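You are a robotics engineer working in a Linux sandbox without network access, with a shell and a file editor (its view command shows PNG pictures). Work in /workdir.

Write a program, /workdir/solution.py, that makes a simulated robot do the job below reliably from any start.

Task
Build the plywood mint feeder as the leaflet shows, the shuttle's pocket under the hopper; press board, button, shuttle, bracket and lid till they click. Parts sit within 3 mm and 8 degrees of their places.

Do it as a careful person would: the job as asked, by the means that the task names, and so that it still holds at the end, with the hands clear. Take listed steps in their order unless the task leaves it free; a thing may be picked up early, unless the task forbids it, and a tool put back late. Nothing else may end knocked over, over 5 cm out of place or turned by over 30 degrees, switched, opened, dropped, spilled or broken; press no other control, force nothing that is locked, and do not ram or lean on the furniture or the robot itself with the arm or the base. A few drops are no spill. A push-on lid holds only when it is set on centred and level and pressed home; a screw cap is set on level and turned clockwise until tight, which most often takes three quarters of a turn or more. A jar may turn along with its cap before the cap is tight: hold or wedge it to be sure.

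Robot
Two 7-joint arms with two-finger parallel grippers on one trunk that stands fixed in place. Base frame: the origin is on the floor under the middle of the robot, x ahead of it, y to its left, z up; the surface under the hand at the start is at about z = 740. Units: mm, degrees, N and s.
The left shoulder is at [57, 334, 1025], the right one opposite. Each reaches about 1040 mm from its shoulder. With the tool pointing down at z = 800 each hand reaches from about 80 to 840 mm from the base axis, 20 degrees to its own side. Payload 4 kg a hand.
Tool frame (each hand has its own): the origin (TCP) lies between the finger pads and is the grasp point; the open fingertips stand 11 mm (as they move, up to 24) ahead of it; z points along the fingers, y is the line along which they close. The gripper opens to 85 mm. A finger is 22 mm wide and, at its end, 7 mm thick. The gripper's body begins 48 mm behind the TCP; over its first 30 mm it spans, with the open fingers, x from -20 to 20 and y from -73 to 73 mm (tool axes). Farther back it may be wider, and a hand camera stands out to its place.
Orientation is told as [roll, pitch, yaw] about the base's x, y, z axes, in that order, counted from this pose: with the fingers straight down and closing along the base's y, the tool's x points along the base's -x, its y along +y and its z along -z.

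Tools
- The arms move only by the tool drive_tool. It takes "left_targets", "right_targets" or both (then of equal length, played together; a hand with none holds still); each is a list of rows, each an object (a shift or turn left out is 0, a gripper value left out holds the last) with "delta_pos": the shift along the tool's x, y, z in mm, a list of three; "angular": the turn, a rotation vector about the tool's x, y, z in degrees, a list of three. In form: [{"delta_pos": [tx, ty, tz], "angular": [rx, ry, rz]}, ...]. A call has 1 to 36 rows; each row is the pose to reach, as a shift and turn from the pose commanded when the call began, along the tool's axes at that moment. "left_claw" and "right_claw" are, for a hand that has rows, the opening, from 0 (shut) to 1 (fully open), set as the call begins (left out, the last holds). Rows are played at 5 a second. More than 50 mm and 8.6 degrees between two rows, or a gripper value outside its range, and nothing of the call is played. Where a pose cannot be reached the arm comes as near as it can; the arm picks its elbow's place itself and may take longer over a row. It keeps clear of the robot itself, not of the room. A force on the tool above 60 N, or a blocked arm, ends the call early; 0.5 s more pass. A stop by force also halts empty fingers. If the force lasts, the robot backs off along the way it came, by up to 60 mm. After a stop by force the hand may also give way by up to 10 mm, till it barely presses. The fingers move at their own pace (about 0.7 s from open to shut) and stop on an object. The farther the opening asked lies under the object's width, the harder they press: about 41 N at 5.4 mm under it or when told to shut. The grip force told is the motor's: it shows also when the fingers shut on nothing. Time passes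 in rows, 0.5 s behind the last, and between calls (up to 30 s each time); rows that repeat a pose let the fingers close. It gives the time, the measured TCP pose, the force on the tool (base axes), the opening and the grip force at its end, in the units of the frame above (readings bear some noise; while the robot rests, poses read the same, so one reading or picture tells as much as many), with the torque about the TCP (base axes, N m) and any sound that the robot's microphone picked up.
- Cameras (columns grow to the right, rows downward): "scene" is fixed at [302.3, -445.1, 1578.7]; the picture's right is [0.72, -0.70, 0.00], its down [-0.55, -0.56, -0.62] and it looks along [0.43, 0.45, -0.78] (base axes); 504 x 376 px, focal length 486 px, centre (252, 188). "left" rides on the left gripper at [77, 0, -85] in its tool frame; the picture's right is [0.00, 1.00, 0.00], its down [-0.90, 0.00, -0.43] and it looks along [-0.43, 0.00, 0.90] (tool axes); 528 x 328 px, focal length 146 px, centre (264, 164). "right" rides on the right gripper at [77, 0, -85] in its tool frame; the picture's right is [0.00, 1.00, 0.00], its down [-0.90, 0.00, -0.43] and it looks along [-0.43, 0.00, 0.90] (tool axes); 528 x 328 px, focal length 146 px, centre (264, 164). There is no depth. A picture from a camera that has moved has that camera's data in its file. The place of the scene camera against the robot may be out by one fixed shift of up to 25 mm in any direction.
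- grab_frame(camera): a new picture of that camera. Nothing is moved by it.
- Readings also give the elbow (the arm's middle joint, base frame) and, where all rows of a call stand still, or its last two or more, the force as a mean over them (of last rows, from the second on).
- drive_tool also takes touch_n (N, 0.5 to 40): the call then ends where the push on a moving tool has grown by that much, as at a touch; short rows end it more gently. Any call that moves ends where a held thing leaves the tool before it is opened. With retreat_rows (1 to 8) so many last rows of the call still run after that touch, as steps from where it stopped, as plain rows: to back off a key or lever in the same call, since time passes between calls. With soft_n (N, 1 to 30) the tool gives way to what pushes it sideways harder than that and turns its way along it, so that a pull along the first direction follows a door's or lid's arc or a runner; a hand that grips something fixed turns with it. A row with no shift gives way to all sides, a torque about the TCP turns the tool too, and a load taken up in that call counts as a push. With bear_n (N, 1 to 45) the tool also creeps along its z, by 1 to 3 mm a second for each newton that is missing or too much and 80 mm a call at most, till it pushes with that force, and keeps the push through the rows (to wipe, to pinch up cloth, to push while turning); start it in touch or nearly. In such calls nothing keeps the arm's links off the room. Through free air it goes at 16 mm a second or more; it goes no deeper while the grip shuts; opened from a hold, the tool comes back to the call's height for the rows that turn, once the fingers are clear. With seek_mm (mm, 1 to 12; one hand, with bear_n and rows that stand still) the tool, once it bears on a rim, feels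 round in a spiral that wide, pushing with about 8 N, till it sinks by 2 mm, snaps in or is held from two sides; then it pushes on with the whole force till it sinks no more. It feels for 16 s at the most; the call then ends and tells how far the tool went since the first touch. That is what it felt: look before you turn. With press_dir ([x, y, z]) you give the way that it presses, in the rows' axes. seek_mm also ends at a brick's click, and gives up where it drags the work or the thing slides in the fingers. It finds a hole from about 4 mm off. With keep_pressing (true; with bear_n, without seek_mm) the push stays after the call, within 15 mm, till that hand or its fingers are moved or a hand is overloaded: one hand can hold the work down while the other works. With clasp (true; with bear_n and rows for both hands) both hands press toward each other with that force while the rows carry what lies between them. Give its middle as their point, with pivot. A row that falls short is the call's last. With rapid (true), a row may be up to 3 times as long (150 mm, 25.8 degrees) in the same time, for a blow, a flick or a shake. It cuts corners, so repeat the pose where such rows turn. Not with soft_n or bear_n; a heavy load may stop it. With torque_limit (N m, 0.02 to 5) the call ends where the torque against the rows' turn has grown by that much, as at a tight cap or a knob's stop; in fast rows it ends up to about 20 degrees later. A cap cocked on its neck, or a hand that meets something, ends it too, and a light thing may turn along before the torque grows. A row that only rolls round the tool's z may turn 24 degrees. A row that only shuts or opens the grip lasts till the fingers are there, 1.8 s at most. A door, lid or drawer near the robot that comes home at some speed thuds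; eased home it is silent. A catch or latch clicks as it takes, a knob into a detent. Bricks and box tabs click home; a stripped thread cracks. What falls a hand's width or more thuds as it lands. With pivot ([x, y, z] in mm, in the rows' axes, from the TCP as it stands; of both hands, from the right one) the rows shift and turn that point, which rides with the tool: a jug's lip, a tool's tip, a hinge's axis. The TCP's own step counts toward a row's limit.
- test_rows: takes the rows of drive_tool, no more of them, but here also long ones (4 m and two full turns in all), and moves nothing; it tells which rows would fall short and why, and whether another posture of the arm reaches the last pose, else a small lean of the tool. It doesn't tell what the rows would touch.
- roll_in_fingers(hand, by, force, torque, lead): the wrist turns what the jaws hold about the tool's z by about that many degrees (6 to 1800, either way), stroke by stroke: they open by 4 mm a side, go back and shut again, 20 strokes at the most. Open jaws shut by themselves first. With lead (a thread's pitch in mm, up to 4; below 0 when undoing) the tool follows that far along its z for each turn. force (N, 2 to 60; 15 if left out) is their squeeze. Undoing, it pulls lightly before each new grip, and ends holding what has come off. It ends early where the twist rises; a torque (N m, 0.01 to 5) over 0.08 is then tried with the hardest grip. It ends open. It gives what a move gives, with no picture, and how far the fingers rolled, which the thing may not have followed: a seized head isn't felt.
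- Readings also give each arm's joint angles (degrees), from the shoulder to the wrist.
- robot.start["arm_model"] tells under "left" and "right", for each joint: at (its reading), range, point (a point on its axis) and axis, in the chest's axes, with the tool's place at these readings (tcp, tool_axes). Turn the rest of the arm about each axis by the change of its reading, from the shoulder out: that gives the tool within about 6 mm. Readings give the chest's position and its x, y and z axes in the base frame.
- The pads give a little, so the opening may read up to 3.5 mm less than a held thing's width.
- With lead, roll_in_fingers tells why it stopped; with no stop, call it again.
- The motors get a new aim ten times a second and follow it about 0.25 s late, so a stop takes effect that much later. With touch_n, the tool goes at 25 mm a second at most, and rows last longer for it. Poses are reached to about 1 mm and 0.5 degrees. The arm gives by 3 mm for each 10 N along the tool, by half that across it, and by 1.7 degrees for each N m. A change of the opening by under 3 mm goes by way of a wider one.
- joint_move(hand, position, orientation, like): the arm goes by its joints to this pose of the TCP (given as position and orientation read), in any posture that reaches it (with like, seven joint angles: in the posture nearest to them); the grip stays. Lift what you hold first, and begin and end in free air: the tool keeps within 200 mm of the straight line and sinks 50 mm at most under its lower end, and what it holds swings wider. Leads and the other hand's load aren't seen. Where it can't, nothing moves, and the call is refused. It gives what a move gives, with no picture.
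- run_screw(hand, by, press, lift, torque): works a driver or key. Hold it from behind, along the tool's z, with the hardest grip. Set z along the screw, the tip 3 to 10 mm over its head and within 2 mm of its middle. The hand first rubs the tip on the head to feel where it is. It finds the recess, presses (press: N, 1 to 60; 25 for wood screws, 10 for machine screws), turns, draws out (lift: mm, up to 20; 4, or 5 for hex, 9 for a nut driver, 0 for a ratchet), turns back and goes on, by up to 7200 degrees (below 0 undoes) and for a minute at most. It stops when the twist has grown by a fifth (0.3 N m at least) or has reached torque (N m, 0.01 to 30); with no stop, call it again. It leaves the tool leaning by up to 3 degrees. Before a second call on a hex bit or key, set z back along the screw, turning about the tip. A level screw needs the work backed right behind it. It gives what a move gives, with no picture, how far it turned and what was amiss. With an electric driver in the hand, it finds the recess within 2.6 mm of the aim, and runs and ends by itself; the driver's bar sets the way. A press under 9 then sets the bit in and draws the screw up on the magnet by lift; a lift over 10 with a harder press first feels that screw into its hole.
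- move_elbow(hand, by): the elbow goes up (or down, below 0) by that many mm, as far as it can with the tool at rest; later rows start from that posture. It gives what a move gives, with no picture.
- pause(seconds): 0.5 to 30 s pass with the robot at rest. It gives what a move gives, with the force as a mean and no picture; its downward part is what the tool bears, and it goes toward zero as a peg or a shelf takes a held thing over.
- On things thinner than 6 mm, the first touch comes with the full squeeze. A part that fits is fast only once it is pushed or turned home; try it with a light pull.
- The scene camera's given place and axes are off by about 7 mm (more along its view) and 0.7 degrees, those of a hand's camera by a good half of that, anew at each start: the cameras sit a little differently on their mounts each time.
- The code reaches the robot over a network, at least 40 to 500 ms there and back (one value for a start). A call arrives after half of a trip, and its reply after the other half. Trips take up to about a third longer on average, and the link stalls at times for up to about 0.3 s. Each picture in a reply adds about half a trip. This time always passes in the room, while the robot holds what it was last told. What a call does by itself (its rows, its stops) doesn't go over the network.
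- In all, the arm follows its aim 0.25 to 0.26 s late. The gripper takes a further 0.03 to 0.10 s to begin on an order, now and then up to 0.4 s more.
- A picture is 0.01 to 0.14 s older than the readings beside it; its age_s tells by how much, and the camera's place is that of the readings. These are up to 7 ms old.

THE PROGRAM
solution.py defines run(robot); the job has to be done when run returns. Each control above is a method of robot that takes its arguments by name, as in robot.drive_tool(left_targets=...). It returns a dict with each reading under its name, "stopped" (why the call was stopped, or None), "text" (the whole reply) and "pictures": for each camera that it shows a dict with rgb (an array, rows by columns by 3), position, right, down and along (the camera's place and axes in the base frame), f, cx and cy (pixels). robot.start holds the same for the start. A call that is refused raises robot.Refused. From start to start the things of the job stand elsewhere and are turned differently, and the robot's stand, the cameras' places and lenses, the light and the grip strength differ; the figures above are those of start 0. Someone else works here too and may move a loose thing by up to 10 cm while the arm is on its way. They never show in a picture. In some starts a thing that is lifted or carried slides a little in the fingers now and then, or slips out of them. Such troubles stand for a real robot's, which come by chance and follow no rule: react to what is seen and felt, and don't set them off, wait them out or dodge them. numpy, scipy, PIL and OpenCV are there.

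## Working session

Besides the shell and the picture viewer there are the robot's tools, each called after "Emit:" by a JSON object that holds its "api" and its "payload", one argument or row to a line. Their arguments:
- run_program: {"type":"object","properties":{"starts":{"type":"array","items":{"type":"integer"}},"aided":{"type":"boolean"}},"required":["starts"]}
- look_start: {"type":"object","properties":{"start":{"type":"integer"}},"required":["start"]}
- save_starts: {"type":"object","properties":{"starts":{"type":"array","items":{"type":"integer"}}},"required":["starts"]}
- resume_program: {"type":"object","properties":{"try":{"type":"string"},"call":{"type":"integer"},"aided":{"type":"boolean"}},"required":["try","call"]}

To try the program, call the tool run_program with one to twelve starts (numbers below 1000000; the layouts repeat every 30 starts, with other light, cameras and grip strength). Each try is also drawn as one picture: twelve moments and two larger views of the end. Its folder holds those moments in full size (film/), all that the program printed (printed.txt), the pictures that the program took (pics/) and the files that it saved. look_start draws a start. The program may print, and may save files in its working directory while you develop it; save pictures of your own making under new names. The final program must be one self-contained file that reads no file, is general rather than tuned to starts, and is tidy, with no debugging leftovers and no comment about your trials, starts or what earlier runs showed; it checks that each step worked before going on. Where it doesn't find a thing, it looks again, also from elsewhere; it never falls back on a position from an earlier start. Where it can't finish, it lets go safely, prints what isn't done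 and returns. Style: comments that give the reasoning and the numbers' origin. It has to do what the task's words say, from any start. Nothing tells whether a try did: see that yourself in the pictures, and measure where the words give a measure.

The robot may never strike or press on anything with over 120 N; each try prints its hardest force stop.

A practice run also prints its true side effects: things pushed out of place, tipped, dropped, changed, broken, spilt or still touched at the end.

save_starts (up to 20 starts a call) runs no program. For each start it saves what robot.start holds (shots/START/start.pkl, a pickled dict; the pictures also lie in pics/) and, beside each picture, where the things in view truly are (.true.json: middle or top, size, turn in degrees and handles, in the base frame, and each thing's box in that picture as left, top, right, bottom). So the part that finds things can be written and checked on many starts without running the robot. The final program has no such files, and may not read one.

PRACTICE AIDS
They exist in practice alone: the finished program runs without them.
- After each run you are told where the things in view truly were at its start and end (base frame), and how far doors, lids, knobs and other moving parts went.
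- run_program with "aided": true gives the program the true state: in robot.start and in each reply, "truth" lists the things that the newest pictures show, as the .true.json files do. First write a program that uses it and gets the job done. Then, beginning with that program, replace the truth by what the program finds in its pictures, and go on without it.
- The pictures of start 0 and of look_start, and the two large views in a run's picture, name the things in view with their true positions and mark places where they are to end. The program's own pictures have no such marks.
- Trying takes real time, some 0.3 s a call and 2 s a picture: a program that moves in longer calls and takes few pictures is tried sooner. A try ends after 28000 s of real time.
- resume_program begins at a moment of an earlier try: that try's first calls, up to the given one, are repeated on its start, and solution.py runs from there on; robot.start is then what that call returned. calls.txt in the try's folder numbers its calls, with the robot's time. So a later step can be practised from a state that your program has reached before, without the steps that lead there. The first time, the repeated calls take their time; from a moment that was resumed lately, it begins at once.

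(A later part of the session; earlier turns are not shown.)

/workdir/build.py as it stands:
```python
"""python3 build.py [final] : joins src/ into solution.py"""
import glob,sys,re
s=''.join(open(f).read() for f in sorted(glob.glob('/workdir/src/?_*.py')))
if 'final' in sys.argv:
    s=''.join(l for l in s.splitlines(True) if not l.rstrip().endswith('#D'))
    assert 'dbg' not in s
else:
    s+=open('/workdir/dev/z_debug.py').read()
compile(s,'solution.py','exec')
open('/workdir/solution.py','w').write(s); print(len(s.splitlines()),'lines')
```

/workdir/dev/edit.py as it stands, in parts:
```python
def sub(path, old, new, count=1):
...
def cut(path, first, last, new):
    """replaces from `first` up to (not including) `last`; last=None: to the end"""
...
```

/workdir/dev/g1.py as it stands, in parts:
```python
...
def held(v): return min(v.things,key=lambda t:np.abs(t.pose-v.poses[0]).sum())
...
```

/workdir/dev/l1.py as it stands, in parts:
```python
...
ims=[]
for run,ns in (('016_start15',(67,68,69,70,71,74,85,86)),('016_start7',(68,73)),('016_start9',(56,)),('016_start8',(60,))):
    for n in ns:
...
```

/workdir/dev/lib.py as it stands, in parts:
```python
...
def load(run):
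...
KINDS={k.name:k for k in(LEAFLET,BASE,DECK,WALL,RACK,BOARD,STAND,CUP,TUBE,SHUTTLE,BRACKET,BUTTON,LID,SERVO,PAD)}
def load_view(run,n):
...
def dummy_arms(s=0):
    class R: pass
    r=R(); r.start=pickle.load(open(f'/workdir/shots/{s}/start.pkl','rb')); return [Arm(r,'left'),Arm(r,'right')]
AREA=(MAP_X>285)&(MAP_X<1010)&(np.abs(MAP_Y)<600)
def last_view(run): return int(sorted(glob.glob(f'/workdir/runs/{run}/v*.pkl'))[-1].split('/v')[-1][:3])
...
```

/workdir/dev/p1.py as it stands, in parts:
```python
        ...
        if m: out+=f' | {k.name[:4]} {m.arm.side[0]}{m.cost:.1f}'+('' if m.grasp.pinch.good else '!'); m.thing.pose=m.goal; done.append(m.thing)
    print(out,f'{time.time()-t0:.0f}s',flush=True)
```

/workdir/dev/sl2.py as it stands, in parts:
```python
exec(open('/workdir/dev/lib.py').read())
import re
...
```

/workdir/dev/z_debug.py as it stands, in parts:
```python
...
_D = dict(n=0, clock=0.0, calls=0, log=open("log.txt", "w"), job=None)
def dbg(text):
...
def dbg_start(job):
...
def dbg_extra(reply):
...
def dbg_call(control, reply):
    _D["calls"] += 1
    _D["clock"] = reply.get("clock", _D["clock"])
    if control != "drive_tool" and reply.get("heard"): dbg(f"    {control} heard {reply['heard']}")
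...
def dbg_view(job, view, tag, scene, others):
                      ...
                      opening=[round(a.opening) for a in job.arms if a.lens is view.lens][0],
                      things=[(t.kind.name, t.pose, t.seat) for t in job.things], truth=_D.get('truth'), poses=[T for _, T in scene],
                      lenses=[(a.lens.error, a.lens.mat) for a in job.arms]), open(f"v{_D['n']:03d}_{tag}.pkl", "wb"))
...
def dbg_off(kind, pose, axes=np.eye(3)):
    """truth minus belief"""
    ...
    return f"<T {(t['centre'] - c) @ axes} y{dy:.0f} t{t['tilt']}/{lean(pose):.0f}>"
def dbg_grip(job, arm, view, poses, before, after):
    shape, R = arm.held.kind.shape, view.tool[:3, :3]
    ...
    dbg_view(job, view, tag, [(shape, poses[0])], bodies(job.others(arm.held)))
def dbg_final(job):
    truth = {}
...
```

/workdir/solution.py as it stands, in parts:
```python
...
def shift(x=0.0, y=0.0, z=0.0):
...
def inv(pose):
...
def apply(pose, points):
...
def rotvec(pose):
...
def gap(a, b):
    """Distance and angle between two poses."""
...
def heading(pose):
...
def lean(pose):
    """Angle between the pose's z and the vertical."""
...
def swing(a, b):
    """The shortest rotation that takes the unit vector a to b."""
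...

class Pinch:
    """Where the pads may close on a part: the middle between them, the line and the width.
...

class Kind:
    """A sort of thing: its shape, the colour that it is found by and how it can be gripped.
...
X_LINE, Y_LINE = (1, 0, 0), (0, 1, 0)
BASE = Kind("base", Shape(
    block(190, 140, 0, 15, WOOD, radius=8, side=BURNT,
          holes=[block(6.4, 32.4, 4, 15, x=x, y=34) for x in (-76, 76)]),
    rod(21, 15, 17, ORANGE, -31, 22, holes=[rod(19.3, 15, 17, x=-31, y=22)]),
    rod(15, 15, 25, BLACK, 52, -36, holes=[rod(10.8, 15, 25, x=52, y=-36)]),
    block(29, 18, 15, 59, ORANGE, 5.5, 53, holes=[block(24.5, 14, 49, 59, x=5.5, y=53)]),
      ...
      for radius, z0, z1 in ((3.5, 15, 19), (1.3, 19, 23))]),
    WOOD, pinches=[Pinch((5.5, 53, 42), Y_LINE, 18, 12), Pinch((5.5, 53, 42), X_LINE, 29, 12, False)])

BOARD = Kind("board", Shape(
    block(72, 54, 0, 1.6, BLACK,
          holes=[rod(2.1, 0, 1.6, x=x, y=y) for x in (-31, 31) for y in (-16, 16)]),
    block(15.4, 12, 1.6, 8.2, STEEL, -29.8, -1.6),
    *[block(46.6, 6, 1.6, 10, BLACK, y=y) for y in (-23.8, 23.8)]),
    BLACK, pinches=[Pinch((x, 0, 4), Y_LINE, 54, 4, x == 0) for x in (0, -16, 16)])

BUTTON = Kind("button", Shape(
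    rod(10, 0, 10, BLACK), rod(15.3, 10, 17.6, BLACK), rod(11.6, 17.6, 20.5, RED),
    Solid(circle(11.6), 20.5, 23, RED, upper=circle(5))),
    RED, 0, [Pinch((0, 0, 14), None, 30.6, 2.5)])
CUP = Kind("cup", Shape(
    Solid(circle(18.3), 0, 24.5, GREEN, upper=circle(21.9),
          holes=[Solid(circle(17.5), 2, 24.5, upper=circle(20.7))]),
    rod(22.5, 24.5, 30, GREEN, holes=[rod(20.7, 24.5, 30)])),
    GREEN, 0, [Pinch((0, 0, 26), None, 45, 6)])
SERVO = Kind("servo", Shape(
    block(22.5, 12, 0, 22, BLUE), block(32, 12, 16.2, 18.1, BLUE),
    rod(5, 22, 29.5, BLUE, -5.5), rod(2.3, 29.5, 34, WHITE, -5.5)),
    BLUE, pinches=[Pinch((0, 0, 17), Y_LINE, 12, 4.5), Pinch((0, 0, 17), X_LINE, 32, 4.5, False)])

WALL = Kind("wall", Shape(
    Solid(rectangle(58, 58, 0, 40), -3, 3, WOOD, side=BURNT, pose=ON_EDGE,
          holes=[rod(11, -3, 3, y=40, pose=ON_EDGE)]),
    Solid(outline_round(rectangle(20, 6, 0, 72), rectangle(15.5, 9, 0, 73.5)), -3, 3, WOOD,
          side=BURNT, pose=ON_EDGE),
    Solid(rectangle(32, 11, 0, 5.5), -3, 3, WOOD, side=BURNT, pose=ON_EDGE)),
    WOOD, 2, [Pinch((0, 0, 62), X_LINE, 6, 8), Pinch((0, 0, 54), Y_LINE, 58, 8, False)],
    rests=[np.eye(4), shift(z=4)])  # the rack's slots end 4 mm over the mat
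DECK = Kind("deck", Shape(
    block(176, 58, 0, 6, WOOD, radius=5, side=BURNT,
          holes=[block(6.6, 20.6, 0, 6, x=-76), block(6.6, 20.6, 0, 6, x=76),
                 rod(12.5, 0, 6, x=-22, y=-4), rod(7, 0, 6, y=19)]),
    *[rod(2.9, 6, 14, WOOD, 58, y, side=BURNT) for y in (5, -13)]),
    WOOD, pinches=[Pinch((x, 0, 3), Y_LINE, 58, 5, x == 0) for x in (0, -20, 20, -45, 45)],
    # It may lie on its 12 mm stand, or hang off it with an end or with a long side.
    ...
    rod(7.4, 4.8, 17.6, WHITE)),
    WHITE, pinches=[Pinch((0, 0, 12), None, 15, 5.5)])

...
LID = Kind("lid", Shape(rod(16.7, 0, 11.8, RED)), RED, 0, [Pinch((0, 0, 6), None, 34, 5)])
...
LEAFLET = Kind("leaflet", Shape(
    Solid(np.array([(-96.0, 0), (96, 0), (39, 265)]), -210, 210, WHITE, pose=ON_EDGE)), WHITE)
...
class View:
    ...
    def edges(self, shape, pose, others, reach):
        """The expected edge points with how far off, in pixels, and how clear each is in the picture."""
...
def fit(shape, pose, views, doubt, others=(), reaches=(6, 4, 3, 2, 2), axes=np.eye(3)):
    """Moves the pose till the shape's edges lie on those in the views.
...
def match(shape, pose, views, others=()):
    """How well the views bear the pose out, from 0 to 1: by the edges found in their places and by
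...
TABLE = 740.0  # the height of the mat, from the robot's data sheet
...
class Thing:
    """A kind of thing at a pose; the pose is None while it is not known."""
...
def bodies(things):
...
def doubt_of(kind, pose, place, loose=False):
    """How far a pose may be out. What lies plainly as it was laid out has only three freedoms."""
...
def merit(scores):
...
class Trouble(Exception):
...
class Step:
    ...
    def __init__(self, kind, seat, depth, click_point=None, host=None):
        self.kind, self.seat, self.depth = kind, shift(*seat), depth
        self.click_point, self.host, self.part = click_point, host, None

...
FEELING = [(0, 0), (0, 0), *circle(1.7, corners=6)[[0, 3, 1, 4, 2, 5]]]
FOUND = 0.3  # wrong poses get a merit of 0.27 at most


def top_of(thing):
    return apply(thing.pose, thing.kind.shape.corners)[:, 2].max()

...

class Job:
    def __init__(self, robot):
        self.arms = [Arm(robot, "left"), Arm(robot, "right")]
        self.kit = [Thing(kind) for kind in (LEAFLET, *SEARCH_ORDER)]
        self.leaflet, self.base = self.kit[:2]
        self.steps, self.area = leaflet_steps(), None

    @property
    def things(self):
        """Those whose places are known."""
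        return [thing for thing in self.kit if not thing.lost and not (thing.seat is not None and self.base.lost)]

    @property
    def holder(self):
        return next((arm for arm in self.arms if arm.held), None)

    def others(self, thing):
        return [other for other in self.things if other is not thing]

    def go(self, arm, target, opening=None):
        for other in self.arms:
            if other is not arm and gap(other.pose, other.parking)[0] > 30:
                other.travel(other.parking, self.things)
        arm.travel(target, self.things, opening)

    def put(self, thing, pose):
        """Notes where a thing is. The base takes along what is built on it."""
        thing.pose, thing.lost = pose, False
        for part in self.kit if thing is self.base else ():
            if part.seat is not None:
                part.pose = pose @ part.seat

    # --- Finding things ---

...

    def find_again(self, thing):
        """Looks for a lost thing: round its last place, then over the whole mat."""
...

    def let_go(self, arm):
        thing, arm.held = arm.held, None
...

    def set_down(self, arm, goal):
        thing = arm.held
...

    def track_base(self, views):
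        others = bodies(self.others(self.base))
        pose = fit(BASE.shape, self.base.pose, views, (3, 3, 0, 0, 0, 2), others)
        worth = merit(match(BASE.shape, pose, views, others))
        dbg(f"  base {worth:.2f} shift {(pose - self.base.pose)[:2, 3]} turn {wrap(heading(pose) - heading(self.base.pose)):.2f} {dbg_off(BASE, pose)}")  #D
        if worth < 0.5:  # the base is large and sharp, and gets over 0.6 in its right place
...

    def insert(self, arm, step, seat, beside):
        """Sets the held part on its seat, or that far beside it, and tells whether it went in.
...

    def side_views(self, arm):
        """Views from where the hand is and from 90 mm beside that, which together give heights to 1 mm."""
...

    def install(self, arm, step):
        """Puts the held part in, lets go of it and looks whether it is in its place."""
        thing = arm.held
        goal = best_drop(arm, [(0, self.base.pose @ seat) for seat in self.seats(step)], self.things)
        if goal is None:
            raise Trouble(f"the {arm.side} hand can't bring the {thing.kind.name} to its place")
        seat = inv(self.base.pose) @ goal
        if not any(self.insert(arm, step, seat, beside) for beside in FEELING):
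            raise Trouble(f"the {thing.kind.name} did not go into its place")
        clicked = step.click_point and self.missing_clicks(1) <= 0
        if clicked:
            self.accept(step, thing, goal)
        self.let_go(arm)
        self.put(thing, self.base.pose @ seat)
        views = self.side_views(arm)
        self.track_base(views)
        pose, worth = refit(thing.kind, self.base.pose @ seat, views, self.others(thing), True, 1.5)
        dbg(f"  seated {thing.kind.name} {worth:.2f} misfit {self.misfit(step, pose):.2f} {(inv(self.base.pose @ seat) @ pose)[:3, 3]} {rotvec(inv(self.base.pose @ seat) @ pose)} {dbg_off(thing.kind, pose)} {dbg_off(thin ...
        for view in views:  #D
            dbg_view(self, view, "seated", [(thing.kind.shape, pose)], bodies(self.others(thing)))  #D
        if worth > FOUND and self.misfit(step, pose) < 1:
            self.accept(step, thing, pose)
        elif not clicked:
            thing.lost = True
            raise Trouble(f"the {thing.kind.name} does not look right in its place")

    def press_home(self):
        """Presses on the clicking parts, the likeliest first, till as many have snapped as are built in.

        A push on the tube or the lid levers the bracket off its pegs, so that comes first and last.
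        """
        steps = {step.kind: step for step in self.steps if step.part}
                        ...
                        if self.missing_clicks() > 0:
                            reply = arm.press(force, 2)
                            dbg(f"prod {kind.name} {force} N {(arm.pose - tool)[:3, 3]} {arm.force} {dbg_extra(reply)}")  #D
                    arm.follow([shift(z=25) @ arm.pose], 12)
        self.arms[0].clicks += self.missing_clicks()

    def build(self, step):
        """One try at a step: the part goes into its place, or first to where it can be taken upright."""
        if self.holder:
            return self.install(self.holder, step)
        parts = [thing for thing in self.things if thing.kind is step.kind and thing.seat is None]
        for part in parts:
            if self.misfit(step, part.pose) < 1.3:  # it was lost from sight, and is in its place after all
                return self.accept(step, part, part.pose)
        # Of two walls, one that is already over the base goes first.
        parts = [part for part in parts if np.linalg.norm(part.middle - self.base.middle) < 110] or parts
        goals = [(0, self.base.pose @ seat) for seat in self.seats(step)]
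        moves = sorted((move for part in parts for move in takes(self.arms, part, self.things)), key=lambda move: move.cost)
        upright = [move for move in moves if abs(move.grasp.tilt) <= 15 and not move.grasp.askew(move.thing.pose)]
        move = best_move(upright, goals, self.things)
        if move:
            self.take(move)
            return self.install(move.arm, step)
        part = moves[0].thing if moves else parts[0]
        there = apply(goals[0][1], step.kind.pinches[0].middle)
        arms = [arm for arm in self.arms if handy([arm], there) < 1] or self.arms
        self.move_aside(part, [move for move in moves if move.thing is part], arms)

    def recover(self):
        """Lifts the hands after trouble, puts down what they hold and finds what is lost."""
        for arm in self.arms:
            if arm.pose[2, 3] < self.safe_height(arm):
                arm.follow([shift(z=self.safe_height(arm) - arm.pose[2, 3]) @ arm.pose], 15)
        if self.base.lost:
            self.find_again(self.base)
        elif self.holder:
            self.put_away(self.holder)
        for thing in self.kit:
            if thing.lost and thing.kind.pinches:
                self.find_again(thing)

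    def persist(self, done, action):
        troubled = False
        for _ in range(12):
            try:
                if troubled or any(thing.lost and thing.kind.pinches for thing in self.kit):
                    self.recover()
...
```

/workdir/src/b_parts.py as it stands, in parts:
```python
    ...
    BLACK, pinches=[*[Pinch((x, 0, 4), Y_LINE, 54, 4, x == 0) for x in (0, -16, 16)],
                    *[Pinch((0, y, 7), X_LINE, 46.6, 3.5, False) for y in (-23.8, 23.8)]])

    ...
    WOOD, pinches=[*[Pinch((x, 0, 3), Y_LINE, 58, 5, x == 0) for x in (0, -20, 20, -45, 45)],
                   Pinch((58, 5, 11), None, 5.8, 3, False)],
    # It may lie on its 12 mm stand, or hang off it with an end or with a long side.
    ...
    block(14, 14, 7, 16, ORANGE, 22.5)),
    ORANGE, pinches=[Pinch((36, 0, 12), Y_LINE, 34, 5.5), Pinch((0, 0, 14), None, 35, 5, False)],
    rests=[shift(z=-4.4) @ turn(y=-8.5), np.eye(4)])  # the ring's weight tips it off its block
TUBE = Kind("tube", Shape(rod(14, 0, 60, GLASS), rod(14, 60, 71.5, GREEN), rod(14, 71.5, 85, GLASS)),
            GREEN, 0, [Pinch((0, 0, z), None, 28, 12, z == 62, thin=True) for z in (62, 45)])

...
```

```bash
cd /workdir && python3 - <<'EOF'
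exec(open('/workdir/dev/edit.py').read())
cut(B, "class Pinch:", "class Kind:", '''# What counts against a pinch. A poor one serves only to bring a part to where a better one is free.
GOOD, FAIR, POOR = 0.0, 1.5, 4.0


class Pinch:
    """Where the pads may close on a part: the middle between them, the line and the width.

    The fingertips go `depth` past the middle. With no line, any line across the part's z will do.
    A `thin` wall is squeezed with about half of the full force.
    """

    def __init__(self, middle, line, width, depth, cost=GOOD, thin=False):
        self.middle, self.width, self.depth = np.array(middle, float), width, depth
        self.line = None if line is None else np.array(line, float)
        self.cost, self.thin = cost, thin


''')
sub(B, "X_LINE, 29, 12, False)", "X_LINE, 29, 12, FAIR)")
sub(B, "54, 4, x == 0)", "54, 4, FAIR if x else GOOD)")
sub(B, "46.6, 3.5, False)", "46.6, 3.5, POOR)")
sub(B, "X_LINE, 32, 4.5, False)", "X_LINE, 32, 4.5, FAIR)")
sub(B, "Y_LINE, 58, 8, False)", "Y_LINE, 58, 8, FAIR)")
sub(B, "58, 5, x == 0)", "58, 5, FAIR if x else GOOD)")
sub(B, "None, 5.8, 3, False)", "None, 5.8, 3, POOR)")
sub(B, "None, 35, 5, False)", "None, 35, 5, POOR)")
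sub(B, "[Pinch((0, 0, z), None, 28, 12, z == 62, thin=True) for z in (62, 45)]", "[Pinch((0, 0, z), None, 28, 12, cost, True) for z, cost in ((62, GOOD), (45, FAIR))]")
sub(B, "pinches=[Pinch((0, 0, 12), None, 15, 5.5)])", "pinches=[Pinch((0, 0, 12), None, 15, 5.5), Pinch((19.8, 0, 2.4), X_LINE, 55.1, 4, POOR)])")
sub(F, '''            move.cost = cost + 3 * (not grasp.pinch.good) + grasp.askew(thing.pose) + 1.5 * hidden \\
                + 2 * failures[move.manner]''', '''            move.cost = cost + grasp.pinch.cost + grasp.askew(thing.pose) + 1.5 * hidden + 2 * failures[move.manner]''')

cut(G, "FOUND = 0.3", "def top_of", '''FOUND = 0.3  # wrong poses get a merit of 0.27 at most
EXPECTED = 0.2  # this is enough where the thing is expected anyway, and nothing else fits better


''')
cut(G, "class Job:", "    def put(self", '''class Job:
    def __init__(self, robot):
        self.sounds, self.failures = collections.Counter(), collections.Counter()
        self.arms = [Arm(robot, side, self.sounds) for side in ("left", "right")]
        self.kit = [Thing(kind) for kind in (LEAFLET, *SEARCH_ORDER)]
        self.leaflet, self.base = self.kit[:2]
        self.steps, self.area, self.base_handy = leaflet_steps(), None, False
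        self.brace = None  # the hand that holds the bracket down, as a thing
        self.chance = np.random.default_rng(0)

    @property
    def things(self):
        """Those whose places are known."""
        known = [thing for thing in self.kit if not (thing.lost or thing.seat is not None and self.base.lost)]
        return known + [self.brace] * bool(self.brace)

    @property
    def holder(self):
        return next((arm for arm in self.arms if arm.held), None)

    def others(self, thing):
        return [other for other in self.things if other is not thing]

    def partner(self, arm):
        return self.arms[arm is self.arms[0]]

    def go(self, arm, target, opening=None):
        other = self.partner(arm)
        if not self.brace and gap(other.pose, other.parking)[0] > 30:
            other.travel(other.parking, self.things)
        arm.travel(target, self.things, opening)

''')
cut(G, "    def find_again(self", "    def let_go(self", '''    def stations_all_over(self):
        """Poses like those of the survey, but never the same twice, so as to see behind things."""
        return [(arm, shift(*self.chance.uniform(-40, 40, 2)) @ arm.own(x, y, max(z, self.safe_height(arm)), *angles))
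                for arm in self.arms for x, y, z, *angles in LOW_STATIONS + HIGH_STATIONS[1::2]]

    def find_again(self, thing):
        """Looks for a lost thing round its last place, then over the whole mat, and then round the
        place that has looked most like it."""
        kind, things, views = thing.kind, self.others(self.holder and self.holder.held), []
        thing.strayed, pose = True, thing.pose
        for closely, enough in ((True, 0.4), (False, 0.5), (True, FOUND)):
            if closely and pose is None:
                continue
            middle = apply(pose, kind.shape.centre) if closely else None
            views += self.look_from(self.stations_round(middle) if closely else self.stations_all_over())
            area = self.near(middle, 200) if closely else self.area
            pose, worth = search(kind, views, things, area)
            if thing.pose is not None:  # it may be in its seat, or wherever else it was
                there = refit(kind, thing.pose, views[:3], things, thing is not self.base)
                pose, worth = there if there[1] > worth + 0.05 else (pose, worth)
            if thing is not self.base:
                pose, worth = search_fallen(kind, views, things, area, (pose, worth))
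            dbg(f"find again {kind.name} {worth:.2f} {None if pose is None else (pose[:3, 3], round(heading(pose)), round(lean(pose)))} {dbg_off(kind, pose)}")  #D
            for view in views[-3:]:  #D
                dbg_view(self, view, "again", [] if pose is None else [(kind.shape, pose)], bodies(self.things))  #D
            if worth > enough:
                return self.put(thing, on_mat(kind, pose))
        raise Trouble(f"the {kind.name} was not found")

    def confirm(self, thing, view):
        """Fits a loose thing anew in a close view; tells whether it lies the way round that was thought.

        Some things look much the same after a half turn, and any may have been moved by 10 cm.
        """
        kind, others, options = thing.kind, self.others(thing), []
        for pose in [thing.pose] + [flipped(kind, thing.pose, 2)] * (kind in (BOARD, SERVO, DECK)):
            pose = fit(kind.shape, pose, [view], doubt_of(kind, pose, 3) * (1, 1, 0.1, 0.5, 0.5, 1), bodies(others))
            options.append((pose, merit(kind, pose, [view], others)))
        pose, worth = max(options, key=lambda option: option[1])
        moved = worth < 0.55 and search(kind, [view], others, self.near(thing.middle, 130))[1] > worth + 0.12
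        dbg(f"confirm {kind.name} {[round(float(o[1]), 2) for o in options]} moved {np.round(gap(pose, thing.pose), 1)} {moved} {dbg_off(kind, pose)}")  #D
        dbg_view(self, view, "confirm", [(kind.shape, pose)], bodies(others))  #D
        if moved or worth < EXPECTED:
            thing.lost = True
            raise Trouble(f"the {kind.name} is not where it was")
        if kind is LID and thing.strayed:
            pose = lid_way_up(pose, view)
        angle = gap(pose, thing.pose)[1]
        self.put(thing, pose)
        return angle < 90

    # --- Handling ---

    def see_grip(self, arm, view, grip, doubt, reaches):
        """Fits the held thing in its hand's view, from that pose in the hand; gives the pose and its merit."""
        kind, others = arm.held.kind, self.others(arm.held)
        pose = fit(kind.shape, view.tool @ grip, [view], doubt, bodies(others), reaches, view.tool[:3, :3])
        return inv(view.tool) @ pose, merit(kind, pose, [view], others)

    def track_grip(self, arm, view):
        """Follows a part that has slid along the fingers or has turned between the pads, and tells
        whether it shows there at all. Light and background alone favour a slid pose by up to 0.08, and
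        a turned one, with its three freedoms, by up to 0.2."""
        reaches = (8, 6, 4, 3, 2, 2)
        still, slid, turned = (self.see_grip(arm, view, arm.seen, *how) for how in (
            (np.zeros(6), ()), ((0, 0, 3, 0, 0, 0), reaches), ((3, 0, 2, 0, 5, 0), reaches)))
        seen = turned if slid[1] < min(0.5, turned[1] - 0.2) else slid if slid[1] > still[1] + 0.09 else still
        dbg_grip(self, arm, view, "hover", [still, slid, turned], seen)  #D
        arm.grip, arm.seen = seen[0] @ inv(arm.seen) @ arm.grip, seen[0]
        arm.held.pose = arm.pose @ arm.grip
        return max(slid[1], turned[1]) > 0.1

    def take(self, move):
        arm, thing, grasp, pinch = move.arm, move.thing, move.grasp, move.grasp.pinch
        opening = pinch.width + TAKE_PLAY
        self.failures[move.manner] += 1  # till it has worked
        self.go(arm, over(thing, move.take, opening), opening)
        if not self.confirm(thing, arm.look()):
            raise Trouble(f"the {thing.kind.name} lies the other way round")
        tool = grasp.tool(thing.pose)
        arm.settle(shift(z=-16) @ over(thing, tool, opening), 1.2)
        for _ in range(2):
            if gap(arm.pose, tool)[0] > 1.5 and abs(arm.force[2]) < 3:
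                arm.follow([tool], 4, touch_n=8)
        dbg(f"take {thing.kind.name} {arm.side} tilt {grasp.tilt} pinch {thing.kind.pinches.index(pinch)} askew {grasp.askew(thing.pose)} off {(inv(tool) @ arm.pose)[:3, 3]}")  #D
        thing.lost = True  # unless all goes well, the fingers may have pushed it
        if arm.pose[2, 3] > tool[2, 3] + 3:
            raise Trouble(f"the fingers did not get round the {thing.kind.name}")
        arm.fingers(pinch.width - 3 if pinch.thin else 0)  # 5.4 mm under the width gives the full force
        grip = inv(arm.pose) @ thing.pose
        middle, line = apply(grip, pinch.middle), grip[:3, :3] @ grasp.frame[:3, 1]
        if not (arm.grips and pinch.width * line[1] - 3.5 < arm.opening < pinch.width + 3):
            dbg(f"  opening {arm.opening} for {pinch.width}")  #D
            arm.fingers(opening)
            raise Trouble(f"the fingers did not close on the {thing.kind.name}")
        # The pads bring the part to their middle, and turn flat sides square to them.
        square = np.eye(4) if pinch.line is None or grasp.askew(thing.pose) else swing(line, np.array(Y_LINE))
        arm.grip = shift(middle[0], 0, middle[2]) @ square @ shift(*-middle) @ grip
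        arm.held, arm.width, thing.lost = thing, arm.opening, False
        self.failures[move.manner] -= 1
        view = arm.look()
        arm.seen = self.see_grip(arm, view, arm.grip, (2, 1, 0, 1, 2, 2), (4, 3, 2, 2, 2))[0]
        dbg_grip(self, arm, view, "taken", [self.see_grip(arm, view, g, np.zeros(6), ()) for g in (arm.grip, arm.seen)], None)  #D

''')
cut(G, "    def set_down(self", "    def track_base(self", '''    def set_down(self, arm, goal, stays):
        """Lowers the held thing till it touches and lets go. Unless it `stays` so, it is looked for anew."""
        thing = arm.held
        self.go(arm, shift(z=20) @ goal @ inv(arm.grip))
        self.track_grip(arm, arm.look())
        arm.settle(shift(z=6) @ goal @ inv(arm.grip), 2)
        arm.press(4, 2.4)
        dbg(f"set down {thing.kind.name} lean {lean(goal):.0f} off {(thing.pose - goal)[:3, 3]} force {arm.force}")  #D
        thing.lost = True
        self.let_go(arm)
        if stays:
            self.put(thing, shift(*(thing.pose - goal)[:2, 3]) @ goal)
            self.confirm(thing, arm.look())

    def move_aside(self, thing, moves, arms):
        """Brings a thing to where one of the arms takes it easily.

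        Best, it is set down as it belongs on the mat. A hand can't turn it over in one go, so next best
        is as near to upright as it gets: it topples the rest of the way, or comes to lie on its side.
        Failing that it is moved just as it lies.
        """
        kind = thing.kind
        partly = [functools.partial(Grasp.rest, angle=angle) for angle in (30, 55, 70, 90)
                  if angle < lean(thing.pose) - 30 and kind is not WALL]
        for rest in [lambda _: kind.rests[0], *partly, lambda _: thing.pose] if moves else ():
            places = spare_places(arms, thing, room_needed(kind, rest(moves[0].grasp)), self.things, self.area)

            def goals_for(move):
                attitude = kind.grounded(rest(move.grasp))
                return [(cost, place @ attitude) for cost, place in places]

            for first in range(0, len(moves), 12):
                move = best_move(moves[first:first + 12], goals_for, self.things)
                if move:
                    self.take(move)
                    return self.set_down(move.arm, move.goal, rest(move.grasp) is kind.rests[0])
        raise Trouble(f"there is no way to take the {kind.name}")

    def put_away(self, arm):
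        thing, kind = arm.held, arm.held.kind
        for rest in (kind.rests[0], thing.pose):
            places = spare_places([arm], thing, room_needed(kind, rest), self.things, self.area)
            goal = best_drop(arm, [(cost, place @ kind.grounded(rest)) for cost, place in places], self.things)
            if goal is not None:
                return self.set_down(arm, goal, rest is kind.rests[0])
        raise Trouble(f"there is no place for the {kind.name}")

    def fetch_base(self):
        """Brings the base to where both hands reach all of it, if it isn't there and there is room."""
        places = base_places(self.arms, self.base, self.things, self.area)
        self.base_handy = any(pose is self.base.pose for _, pose in places)
        if places and not self.base_handy:
            moves = takes(self.arms, self.base, self.things, self.failures)
            move = best_move(moves, lambda _: places[:200], self.things)
            if move:
                self.take(move)
                self.set_down(move.arm, move.goal, True)
                self.base_handy = True

    # --- Building ---

    def missing_clicks(self):
        clicking = sum(step.click_point is not None and step.part is not None for step in self.steps)
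        return clicking - self.sounds["snap"] + self.sounds["pop"]

''')
sub(G, '''        others = bodies(self.others(self.base))
        pose = fit(BASE.shape, self.base.pose, views, (3, 3, 0, 0, 0, 2), others)
        worth = merit(match(BASE.shape, pose, views, others))
''', '''        others = self.others(self.base)
        pose = fit(BASE.shape, self.base.pose, views, (3, 3, 0, 0, 0, 2), bodies(others))
        worth = merit(BASE, pose, views, others)
''')
cut(G, "    def insert(self", "    def side_views(self", '''    def hover(self, arm, step, seat):
        """Holds the part 16 mm over its first touch, and looks where the base and the part are."""
        self.go(arm, self.base.pose @ shift(z=step.depth + 16) @ seat @ inv(arm.grip))
        view = arm.look()
        self.track_base([view])
        if not self.track_grip(arm, view):
            raise Trouble(f"the {step.kind.name} is not between the pads")

    def insert(self, arm, step, seat, beside):
        """Sets the held part on its seat, or that far beside it; tells whether it went in and if it clicked.

        5 N seats a part that is over its place, and is too little to shove the base or to turn the part
        in the fingers. Only a part that has entered and has yet to click is pressed harder.
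        """
        thing = arm.held

        def tell(what, reply=None):  #D
            dbg(f"  {what}: {(inv(self.base.pose @ seat) @ thing.pose)[:3, 3]} {rotvec(inv(self.base.pose @ seat) @ thing.pose)} F {arm.force} o {arm.opening} {dbg_extra(reply)}")  #D

        self.hover(arm, step, seat)
        snaps = self.sounds["snap"]
        arm.settle(self.base.pose @ shift(*beside, step.depth + 3.5) @ seat @ inv(arm.grip), 0.5, arm.grip[:3, 3])
        tell("settled")  #D
        for force, seconds in ((5, 3), (10, 1.6), (16, 1.2)):
            arm.press(force, seconds)
            tell(f"{force} N", dbg_last())  #D
            height = thing.pose[2, 3] - TABLE - seat[2, 3]
            clicked = step.click_point is not None and self.sounds["snap"] > snaps
            if clicked or step.click_point is None or height > step.depth - 1.5:
                break
        return clicked or -4 < height < step.depth / 2 + 0.5, clicked

    @contextlib.contextmanager
    def bracing(self, arm, step, seat):
        """A push on the tube or the lid levers the bracket off its pegs, so the free hand holds it down."""
        helper, tool = self.partner(arm), None
        if step.host and not self.failures[helper, step]:
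            self.hover(arm, step, seat)
            lowest = self.base.pose @ seat
            things = [*self.things, Thing(step.kind, lowest), arm.obstacle(arm.pose), arm.obstacle(lowest @ inv(arm.grip))]
            tool = brace_pose(helper, apply(step.host.part.pose, step.host.click_point), things)
            dbg(f"  brace {None if tool is None else tool[:3, 2]}")  #D
        if tool is None:
            yield
            return
        self.failures[helper, step] += 1  # till it has worked
        helper.travel(shift(z=8) @ tool @ shift(z=-BRACE_RUN), things, 0)
        try:
            helper.follow([shift(z=8) @ tool], 15)
            helper.settle(shift(z=6) @ tool, 1.2)
            helper.press(12, 2, keep_pressing=True)
            dbg(f"  braced {(helper.pose - tool)[:3, 3]} {helper.force} {dbg_extra(dbg_last())}")  #D
            self.failures[helper, step], self.brace = 0, helper.obstacle(helper.pose)
            yield
        finally:
            self.brace, clear = None, shift(z=10) @ helper.pose
            helper.follow([clear, clear @ shift(z=-BRACE_RUN)], 15)
            helper.travel(helper.parking, [*self.things, arm.obstacle(arm.pose)])

''')
cut(G, "    def install(self", "    def press_home(self", '''    def install(self, arm, step):
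        """Puts the held part in, lets go of it and looks whether it is in its place."""
        thing = arm.held
        goal = best_drop(arm, [(0, self.base.pose @ seat) for seat in self.seats(step)], self.things)
        if goal is None:
            raise Trouble(f"the {arm.side} hand can't bring the {thing.kind.name} to its place")
        seat = inv(self.base.pose) @ goal
        with self.bracing(arm, step, seat):
            for beside in FEELING:
                entered, clicked = self.insert(arm, step, seat, beside)
                if entered:
                    break
            else:
                raise Trouble(f"the {thing.kind.name} did not go into its place")
            self.let_go(arm)
            self.put(thing, self.base.pose @ seat)
            if clicked:
                self.accept(step, thing, thing.pose)
        views = self.side_views(arm)
        self.track_base(views)
        pose, worth = refit(thing.kind, self.base.pose @ seat, views, self.others(thing), True, 1.5)
        dbg(f"  seated {thing.kind.name} {worth:.2f} misfit {self.misfit(step, pose):.2f} {(inv(self.base.pose @ seat) @ pose)[:3, 3]} {rotvec(inv(self.base.pose @ seat) @ pose)} {dbg_off(thing.kind, pose)} {dbg_off(thing.kind, self.base.pose @ seat)}")  #D
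        for view in views:  #D
            dbg_view(self, view, "seated", [(thing.kind.shape, pose)], bodies(self.others(thing)))  #D
        if worth > EXPECTED and self.misfit(step, pose) < 1:
            self.accept(step, thing, pose)
        elif not clicked:
            thing.lost = True
            raise Trouble(f"the {thing.kind.name} does not look right in its place")

''')
sub(G, '''        self.arms[0].clicks += self.missing_clicks()
''', '''        self.sounds["snap"] += self.missing_clicks()  # all are pressed now, heard or not
''')
sub(G, '''                            reply = arm.press(force, 2)
                            dbg(f"prod {kind.name} {force} N {(arm.pose - tool)[:3, 3]} {arm.force} {dbg_extra(reply)}")  #D''',
'''                            arm.press(force, 2)
                            dbg(f"prod {kind.name} {force} N {(arm.pose - tool)[:3, 3]} {arm.force} {dbg_extra(dbg_last())}")  #D''')
cut(G, "    def build(self", None, '''    def build(self, step):
        """One try at a step: the part goes into its place, or first to where it can be taken upright."""
        if self.holder and self.holder.held.kind is step.kind:
            return self.install(self.holder, step)
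        if not self.base_handy and step.kind in (BOARD, BUTTON, CUP):  # later on it carries loose parts
            self.fetch_base()
        parts = [thing for thing in self.things if thing.kind is step.kind and thing.seat is None]
        for part in parts:
            if self.misfit(step, part.pose) < 1.3:  # it was lost from sight, and is in its place after all
                return self.accept(step, part, part.pose)
        # Of two walls, one that is already over the base goes first.
        parts = [part for part in parts if np.linalg.norm(part.middle - self.base.middle) < 110] or parts
        goals = [(0, self.base.pose @ seat) for seat in self.seats(step)]
        moves = [move for part in parts for move in takes(self.arms, part, self.things, self.failures)]
        moves.sort(key=lambda move: move.cost)
        # A wall can't be stood on the mat, so it goes in however the hand has to lean.
        direct = [move for move in moves if move.grasp.pinch.cost < POOR and not move.grasp.askew(move.thing.pose)
                  and (abs(move.grasp.tilt) <= 15 or step.kind is WALL)]
        move = best_move(direct, lambda _: goals, self.things)
        if move:
            self.take(move)
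            return self.install(move.arm, step)
        part = moves[0].thing if moves else parts[0]
        there = apply(goals[0][1], step.kind.pinches[0].middle)
        arms = [arm for arm in self.arms if handy([arm], there) < 1] or self.arms
        self.move_aside(part, [move for move in moves if move.thing is part], arms)

    def inspect(self):
        """Looks the feeder over. A part that is seen to be out of its place is to be put in again."""
        views = self.look_from(self.stations_round(self.base.middle))
        self.track_base(views)
        for view in views:  #D
            dbg_view(self, view, "inspect", [], bodies(self.things))  #D
        for step in (step for step in self.steps if step.part):
            part, others = step.part, self.others(step.part)
            pose, worth = refit(step.kind, part.pose, views, others, True, 1.5)
            showing = sum(len(view.edges(*part.body, bodies(others), 2)[0]) for view in views)
            dbg(f"  inspect {step.kind.name} {worth:.2f} misfit {self.misfit(step, pose):.2f} showing {showing} {dbg_off(step.kind, pose)}")  #D
            if worth < EXPECTED and showing > 100:
                pose, worth = search_fallen(step.kind, views, others, self.near(part.middle, 250), (pose, worth))
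            if worth > 0.45 and self.misfit(step, pose) > 1.5:
                print(f"The {step.kind.name} has come out of its place.")
                dbg(f"OUT OF PLACE {step.kind.name} {worth:.2f} {self.misfit(step, pose):.2f} {dbg_off(step.kind, pose)}")  #D
                part.pose, part.seat, step.part = pose, None, None

    # --- When things go wrong ---

    def lift_hands(self):
        for arm in self.arms:
            if arm.pose[2, 3] < self.safe_height(arm):
                arm.follow([shift(z=self.safe_height(arm) - arm.pose[2, 3]) @ arm.pose], 15)

    def recover(self):
        """Lifts the hands, puts down what they hold and finds what is lost. If it is only the base that
        has moved, a part may stay in the hand. What has come down near the feeder may have struck it."""
        self.lift_hands()
        if self.base.lost:
            self.find_again(self.base)
        elif self.holder:
            self.put_away(self.holder)
        for thing in self.kit:
            if thing.lost and thing.kind.pinches:
                over_base = thing.pose is not None and np.linalg.norm((thing.middle - self.base.middle)[:2]) < 130
                self.find_again(thing)
                if over_base and not self.holder:
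                    self.inspect()

    def persist(self, action):
        """Does the action, after setting right what went wrong with it, till it gets through."""
        troubles = collections.Counter()
        while True:
            try:
                if troubles or any(thing.lost and thing.kind.pinches for thing in self.kit):
                    self.recover()
                return action()
            except Trouble as trouble:
                troubles[str(trouble)] += 1
                if troubles[str(trouble)] > 4 or sum(troubles.values()) > 10:
                    raise
                print(f"Trying again: {trouble}.")
                dbg(f"TROUBLE {trouble}")  #D

    def advance(self):
        """One try at the first step that is still to be done."""
        step = self.undone[0]
        step.tries += 1
        if step.tries > 16:
            raise Trouble(f"the {step.kind.name} has been tried too often")
        self.build(step)

    @property
    def undone(self):
        return [step for step in self.steps if step.part is None]

    def stand_down(self):
        """Lets go of what is held, on the mat if it can, and takes both hands out of the way."""
        with contextlib.suppress(Trouble):
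            self.lift_hands()
            if self.holder:
                self.put_away(self.holder)
        with contextlib.suppress(Trouble):
            if arm := self.holder:
                arm.follow([shift(z=TABLE - arm.pose[2, 3]) @ arm.pose], 10, touch_n=3)
                self.let_go(arm)
        for arm in sorted(self.arms, key=lambda arm: gap(arm.pose, arm.parking)[0]):
            with contextlib.suppress(Trouble):
                arm.travel(arm.parking, self.things)


def run(robot):
    job = Job(robot)
    dbg_start(job)  #D
    try:
        job.get_ready()
        job.survey()
        while job.undone:
            job.persist(job.advance)
            job.persist(job.press_home)
            if not job.undone:
                job.persist(job.inspect)
    except Trouble as trouble:
        print(f"Giving up: {trouble}.")
    finally:
        job.stand_down()
    print("Not put in: " + ", ".join(step.kind.name for step in job.undone) if job.undone else "The feeder is built.")
    dbg_final(job)  #D
''')
sub(G, "self.click_point, self.host, self.part = click_point, host, None", "self.click_point, self.host, self.part, self.tries = click_point, host, None, 0")

Z='/workdir/dev/z_debug.py'
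cut(Z, "def dbg_grip(", "def dbg_final(", '''def dbg_last(): return _D.get("reply")
def dbg_grip(job, arm, view, tag, options, chosen):
    shape, first = arm.held.kind.shape, options[0][0]
    text = " | ".join(f"{'*' if o is chosen else ''}{o[1]:.2f} {apply(o[0], shape.centre) - apply(first, shape.centre)} {rotvec(o[0] @ inv(first))}" for o in options[1:])
    dbg(f"  grip {tag} {arm.held.kind.name} o {arm.opening} f {_D.get('ff', {}).get(arm.side)} {options[0][1]:.2f} | {text} {dbg_off(arm.held.kind, view.tool @ arm.grip, view.tool[:3, :3])}")
    dbg_view(job, view, tag, [(shape, view.tool @ first)], bodies(job.others(arm.held)))
''')
sub(Z, '''    _D["calls"] += 1
''', '''    _D["calls"] += 1; _D["reply"] = reply
    if "left_finger_force" in reply: _D["ff"] = {s: reply[s + "_finger_force"] for s in ("left", "right")}
''')
sub(Z, "for t in job.things], truth", "for t in job.things if t.kind.name != 'hand'], truth")
sub('/workdir/dev/lib.py', "return [Arm(r,'left'),Arm(r,'right')]", "return [Arm(r,s,collections.Counter()) for s in ('left','right')]")
EOF
python3 build.py && python3 -m pyflakes solution.py 2>/dev/null | head; python3 -c "
exec(open('/workdir/dev/lib.py').read())
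for k in KINDS.values(): print(k.name,[round(lean(f)) for f in k.falls],len(k.leans))"
```

```text
2120 lines
leaflet [117, 102, 90, 90] 48
base [160, 100, 90, 90, 90, 90] 48
deck [177, 90, 90, 90, 90] 48
wall [90, 90, 157, 180, 40] 24
rack [180, 90, 90, 90, 90] 24
board [180, 91, 91, 90] 48
deck stand [180, 90, 90] 24
cup [180, 80] 6
tube [90, 180] 6
shuttle [162, 90, 90, 110, 90, 90, 90] 48
bracket [180, 90, 90, 90, 90] 48
button [180, 62, 90] 6
lid [180, 90] 6
servo [90, 90, 74, 140, 74, 116] 48
bracket pad [180, 90, 90] 24
```

```bash
cd /workdir && cat > dev/br.py <<'EOF'
exec(open('/workdir/dev/lib.py').read())
import re
arms=dummy_arms()
steps=leaflet_steps()
for d in sorted(glob.glob('/workdir/runs/01[56]_start*')):
    run=d.split('/')[-1]
    try: v=load_view(run,last_view(run))
    except Exception as e: continue
    base=[t for t in v.things if t.kind is BASE]
    if not base: continue
    base=base[0]; out=[]
    fixed=[t for t in v.things if not t.kind.pinches]+[base]
    for n in (9,10):
        step=steps[n]; things=fixed+[Thing(s.kind,base.pose@s.seat) for s in steps[:n]]
        for arm,helper in (arms,arms[::-1]):
            t0=time.time()
            for a in arms: a.pose=a.parking; a.opening=85
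            pinch=step.kind.pinches[0]; arm.opening=pinch.width; res=[]
            for tilt in (0,15):
                g=Grasp(step.kind,pinch,np.array([1.,0,0]),tilt); seat=base.pose@step.seat
                c,tool=min(((pose_cost(arm,g.tool(seat@tw),pinch.width+8,things),g.tool(seat@tw)) for tw in twins(step.kind)),key=lambda p:p[0])
                if c==np.inf: res.append('-'); continue
                hov=shift(z=step.depth+16)
                th=things+[Thing(step.kind,seat),Thing(step.kind,hov@seat),arm.obstacle(tool),arm.obstacle(hov@tool)]
                b=brace_pose(helper,apply(base.pose@steps[8].seat,steps[8].click_point),th)
                res.append('NONE' if b is None else f"{helper.sign*b[1,2]:.1f}")
            out.append(f"{step.kind.name[0]}{arm.side[0]}:{'/'.join(res)}")
    print(run,base.pose[:2,3].round(),round(heading(base.pose)),' '.join(out),f"{time.time()-t0:.1f}s",flush=True)
EOF
OMP_NUM_THREADS=1 python3 dev/br.py > /tmp/br.txt 2>&1 &
cat > dev/to.py <<'EOF'
exec(open('/workdir/dev/lib.py').read())
v=load_view('016_start9',30)
class R: pass
r=R(); r.start=pickle.load(open('/workdir/shots/0/start.pkl','rb'))
def dbg(*a): pass
rng=np.random.default_rng(int(sys.argv[1]))
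for kind in (LID,CUP,BUTTON,TUBE,SERVO,BOARD,SHUTTLE,BRACKET,DECK,WALL):
    for fall in kind.falls[:3]:
        job=Job(r); job.area=AREA
        for a in job.arms: a.pose=a.parking
        thing=Thing(kind,shift(rng.uniform(380,650),rng.choice([-1,1])*rng.uniform(200,300),TABLE)@turn(z=rng.uniform(0,360))@kind.grounded(fall))
        job.kit=[t for t in v.things if (t.kind in (LEAFLET,BASE) or t.seat is not None) and t.kind is not kind]+[thing]
        job.base=[t for t in job.kit if t.kind is BASE][0]
        t0=time.time(); res=[]
        job.take=lambda m: res.append(f"{m.arm.side} pinch {kind.pinches.index(m.grasp.pinch)} tilt {m.grasp.tilt} askew {m.grasp.askew(thing.pose)} cost {m.cost:.1f}")
        job.set_down=lambda arm,goal,stays: res.append(f"-> lean {lean(goal):.0f} stays {stays}")
        job.install=lambda arm,step: res.append("install")
        job.base_handy=True
        try: job.build([s for s in job.steps if s.kind is kind][-1])
        except Trouble as e: res.append(str(e))
        print(kind.name,round(lean(fall)),thing.middle[:2].round(),' '.join(res),f"{time.time()-t0:.0f}s",flush=True)
EOF
OMP_NUM_THREADS=1 timeout 560 python3 dev/to.py 0; cat /tmp/br.txt
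```

```text
Traceback (most recent call last):
  File "/workdir/dev/to.py", line 19, in <module>
    try: job.build([s for s in job.steps if s.kind is kind][-1])
         ~~~~~~~~~^^^^^^^^^^^^^^^^^^^^^^^^^^^^^^^^^^^^^^^^^^^^^^
  File "<string>", line 1923, in build
  File "<string>", line 1786, in misfit
  File "<string>", line 1778, in seats
AttributeError: 'NoneType' object has no attribute 'seat'
```

```bash
cd /workdir && sed -i 's/        job.base_handy=True/        job.base_handy=True\n        for s in job.steps: s.host=None/' dev/to.py && OMP_NUM_THREADS=1 timeout 560 python3 dev/to.py 0; cat /tmp/br.txt
```

```text
lid 180 [552. 204.] left pinch 0 tilt 135 askew False cost 7.8 -> lean 70 stays False 4s
lid 90 [ 600. -291.] right pinch 0 tilt 60 askew False cost 3.4 -> lean 30 stays False 2s
cup 180 [577. 294.] left pinch 0 tilt 135 askew False cost 5.9 -> lean 70 stays False 3s
cup 80 [381. 286.] left pinch 0 tilt 90 askew False cost 4.9 -> lean 30 stays False 1s
button 180 [577. 286.] left pinch 0 tilt 135 askew False cost 5.8 -> lean 90 stays False 8s
button 62 [ 461. -242.] right pinch 0 tilt 15 askew False cost 4.9 install 0s
button 90 [ 414. -265.] right pinch 0 tilt 45 askew False cost 8.9 -> lean 0 stays True 1s
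tube 90 [484. 300.] left pinch 0 tilt 60 askew False cost 4.9 -> lean 0 stays True 1s
tube 180 [565. 269.] left pinch 1 tilt 120 askew False cost 8.9 -> lean 55 stays False 5s
servo 90 [416. 272.] left pinch 1 tilt 45 askew False cost 7.1 -> lean 0 stays True 1s
servo 90 [ 464. -289.] right pinch 1 tilt 45 askew False cost 7.5 -> lean 0 stays True 1s
servo 74 [ 477. -257.] right pinch 0 tilt -15 askew False cost 6.9 install 0s
board 180 [540. 239.] left pinch 2 tilt 135 askew False cost 9.1 -> lean 70 stays False 2s
board 91 [ 441. -262.] right pinch 4 tilt 45 askew False cost 8.8 -> lean 30 stays False 2s
board 91 [ 605. -224.] there is no way to take the board 0s
shuttle 162 [396. 234.] left pinch 1 tilt 150 askew True cost 10.5 -> lean 90 stays False 2s
shuttle 90 [502. 223.] left pinch 1 tilt -105 askew True cost 7.4 -> lean 90 stays False 4s
shuttle 90 [489. 220.] there is no way to take the shuttle 0s
bracket 180 [537. 267.] left pinch 0 tilt -120 askew False cost 6.0 -> lean 70 stays False 4s
bracket 90 [ 634. -237.] there is no way to take the bracket 0s
bracket 90 [550. 244.] there is no way to take the bracket 0s
deck 177 [515. 243.] left pinch 0 tilt -120 askew False cost 6.6 -> lean 55 stays False 2s
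deck 90 [649. 246.] there is no way to take the deck 0s
deck 90 [514. 253.] there is no way to take the deck 0s
wall 90 [ 492. -271.] right pinch 1 tilt -105 askew False cost 3.7 -> lean 90 stays False 1s
wall 90 [411. 273.] left pinch 0 tilt 75 askew False cost 1.9 -> lean 90 stays False 3s
wall 157 [641. 286.] left pinch 0 tilt 135 askew False cost 2.2 -> lean 157 stays False 1s
015_start0 [420. -58.] -90 tl:-0.8/-0.7 tr:NONE/NONE ll:-0.7/-0.7 lr:NONE/NONE 4.9s
015_start1 [499. -20.] -60 tl:-0.8/-0.8 tr:NONE/NONE ll:-0.8/-0.8 lr:NONE/0.2 6.0s
```

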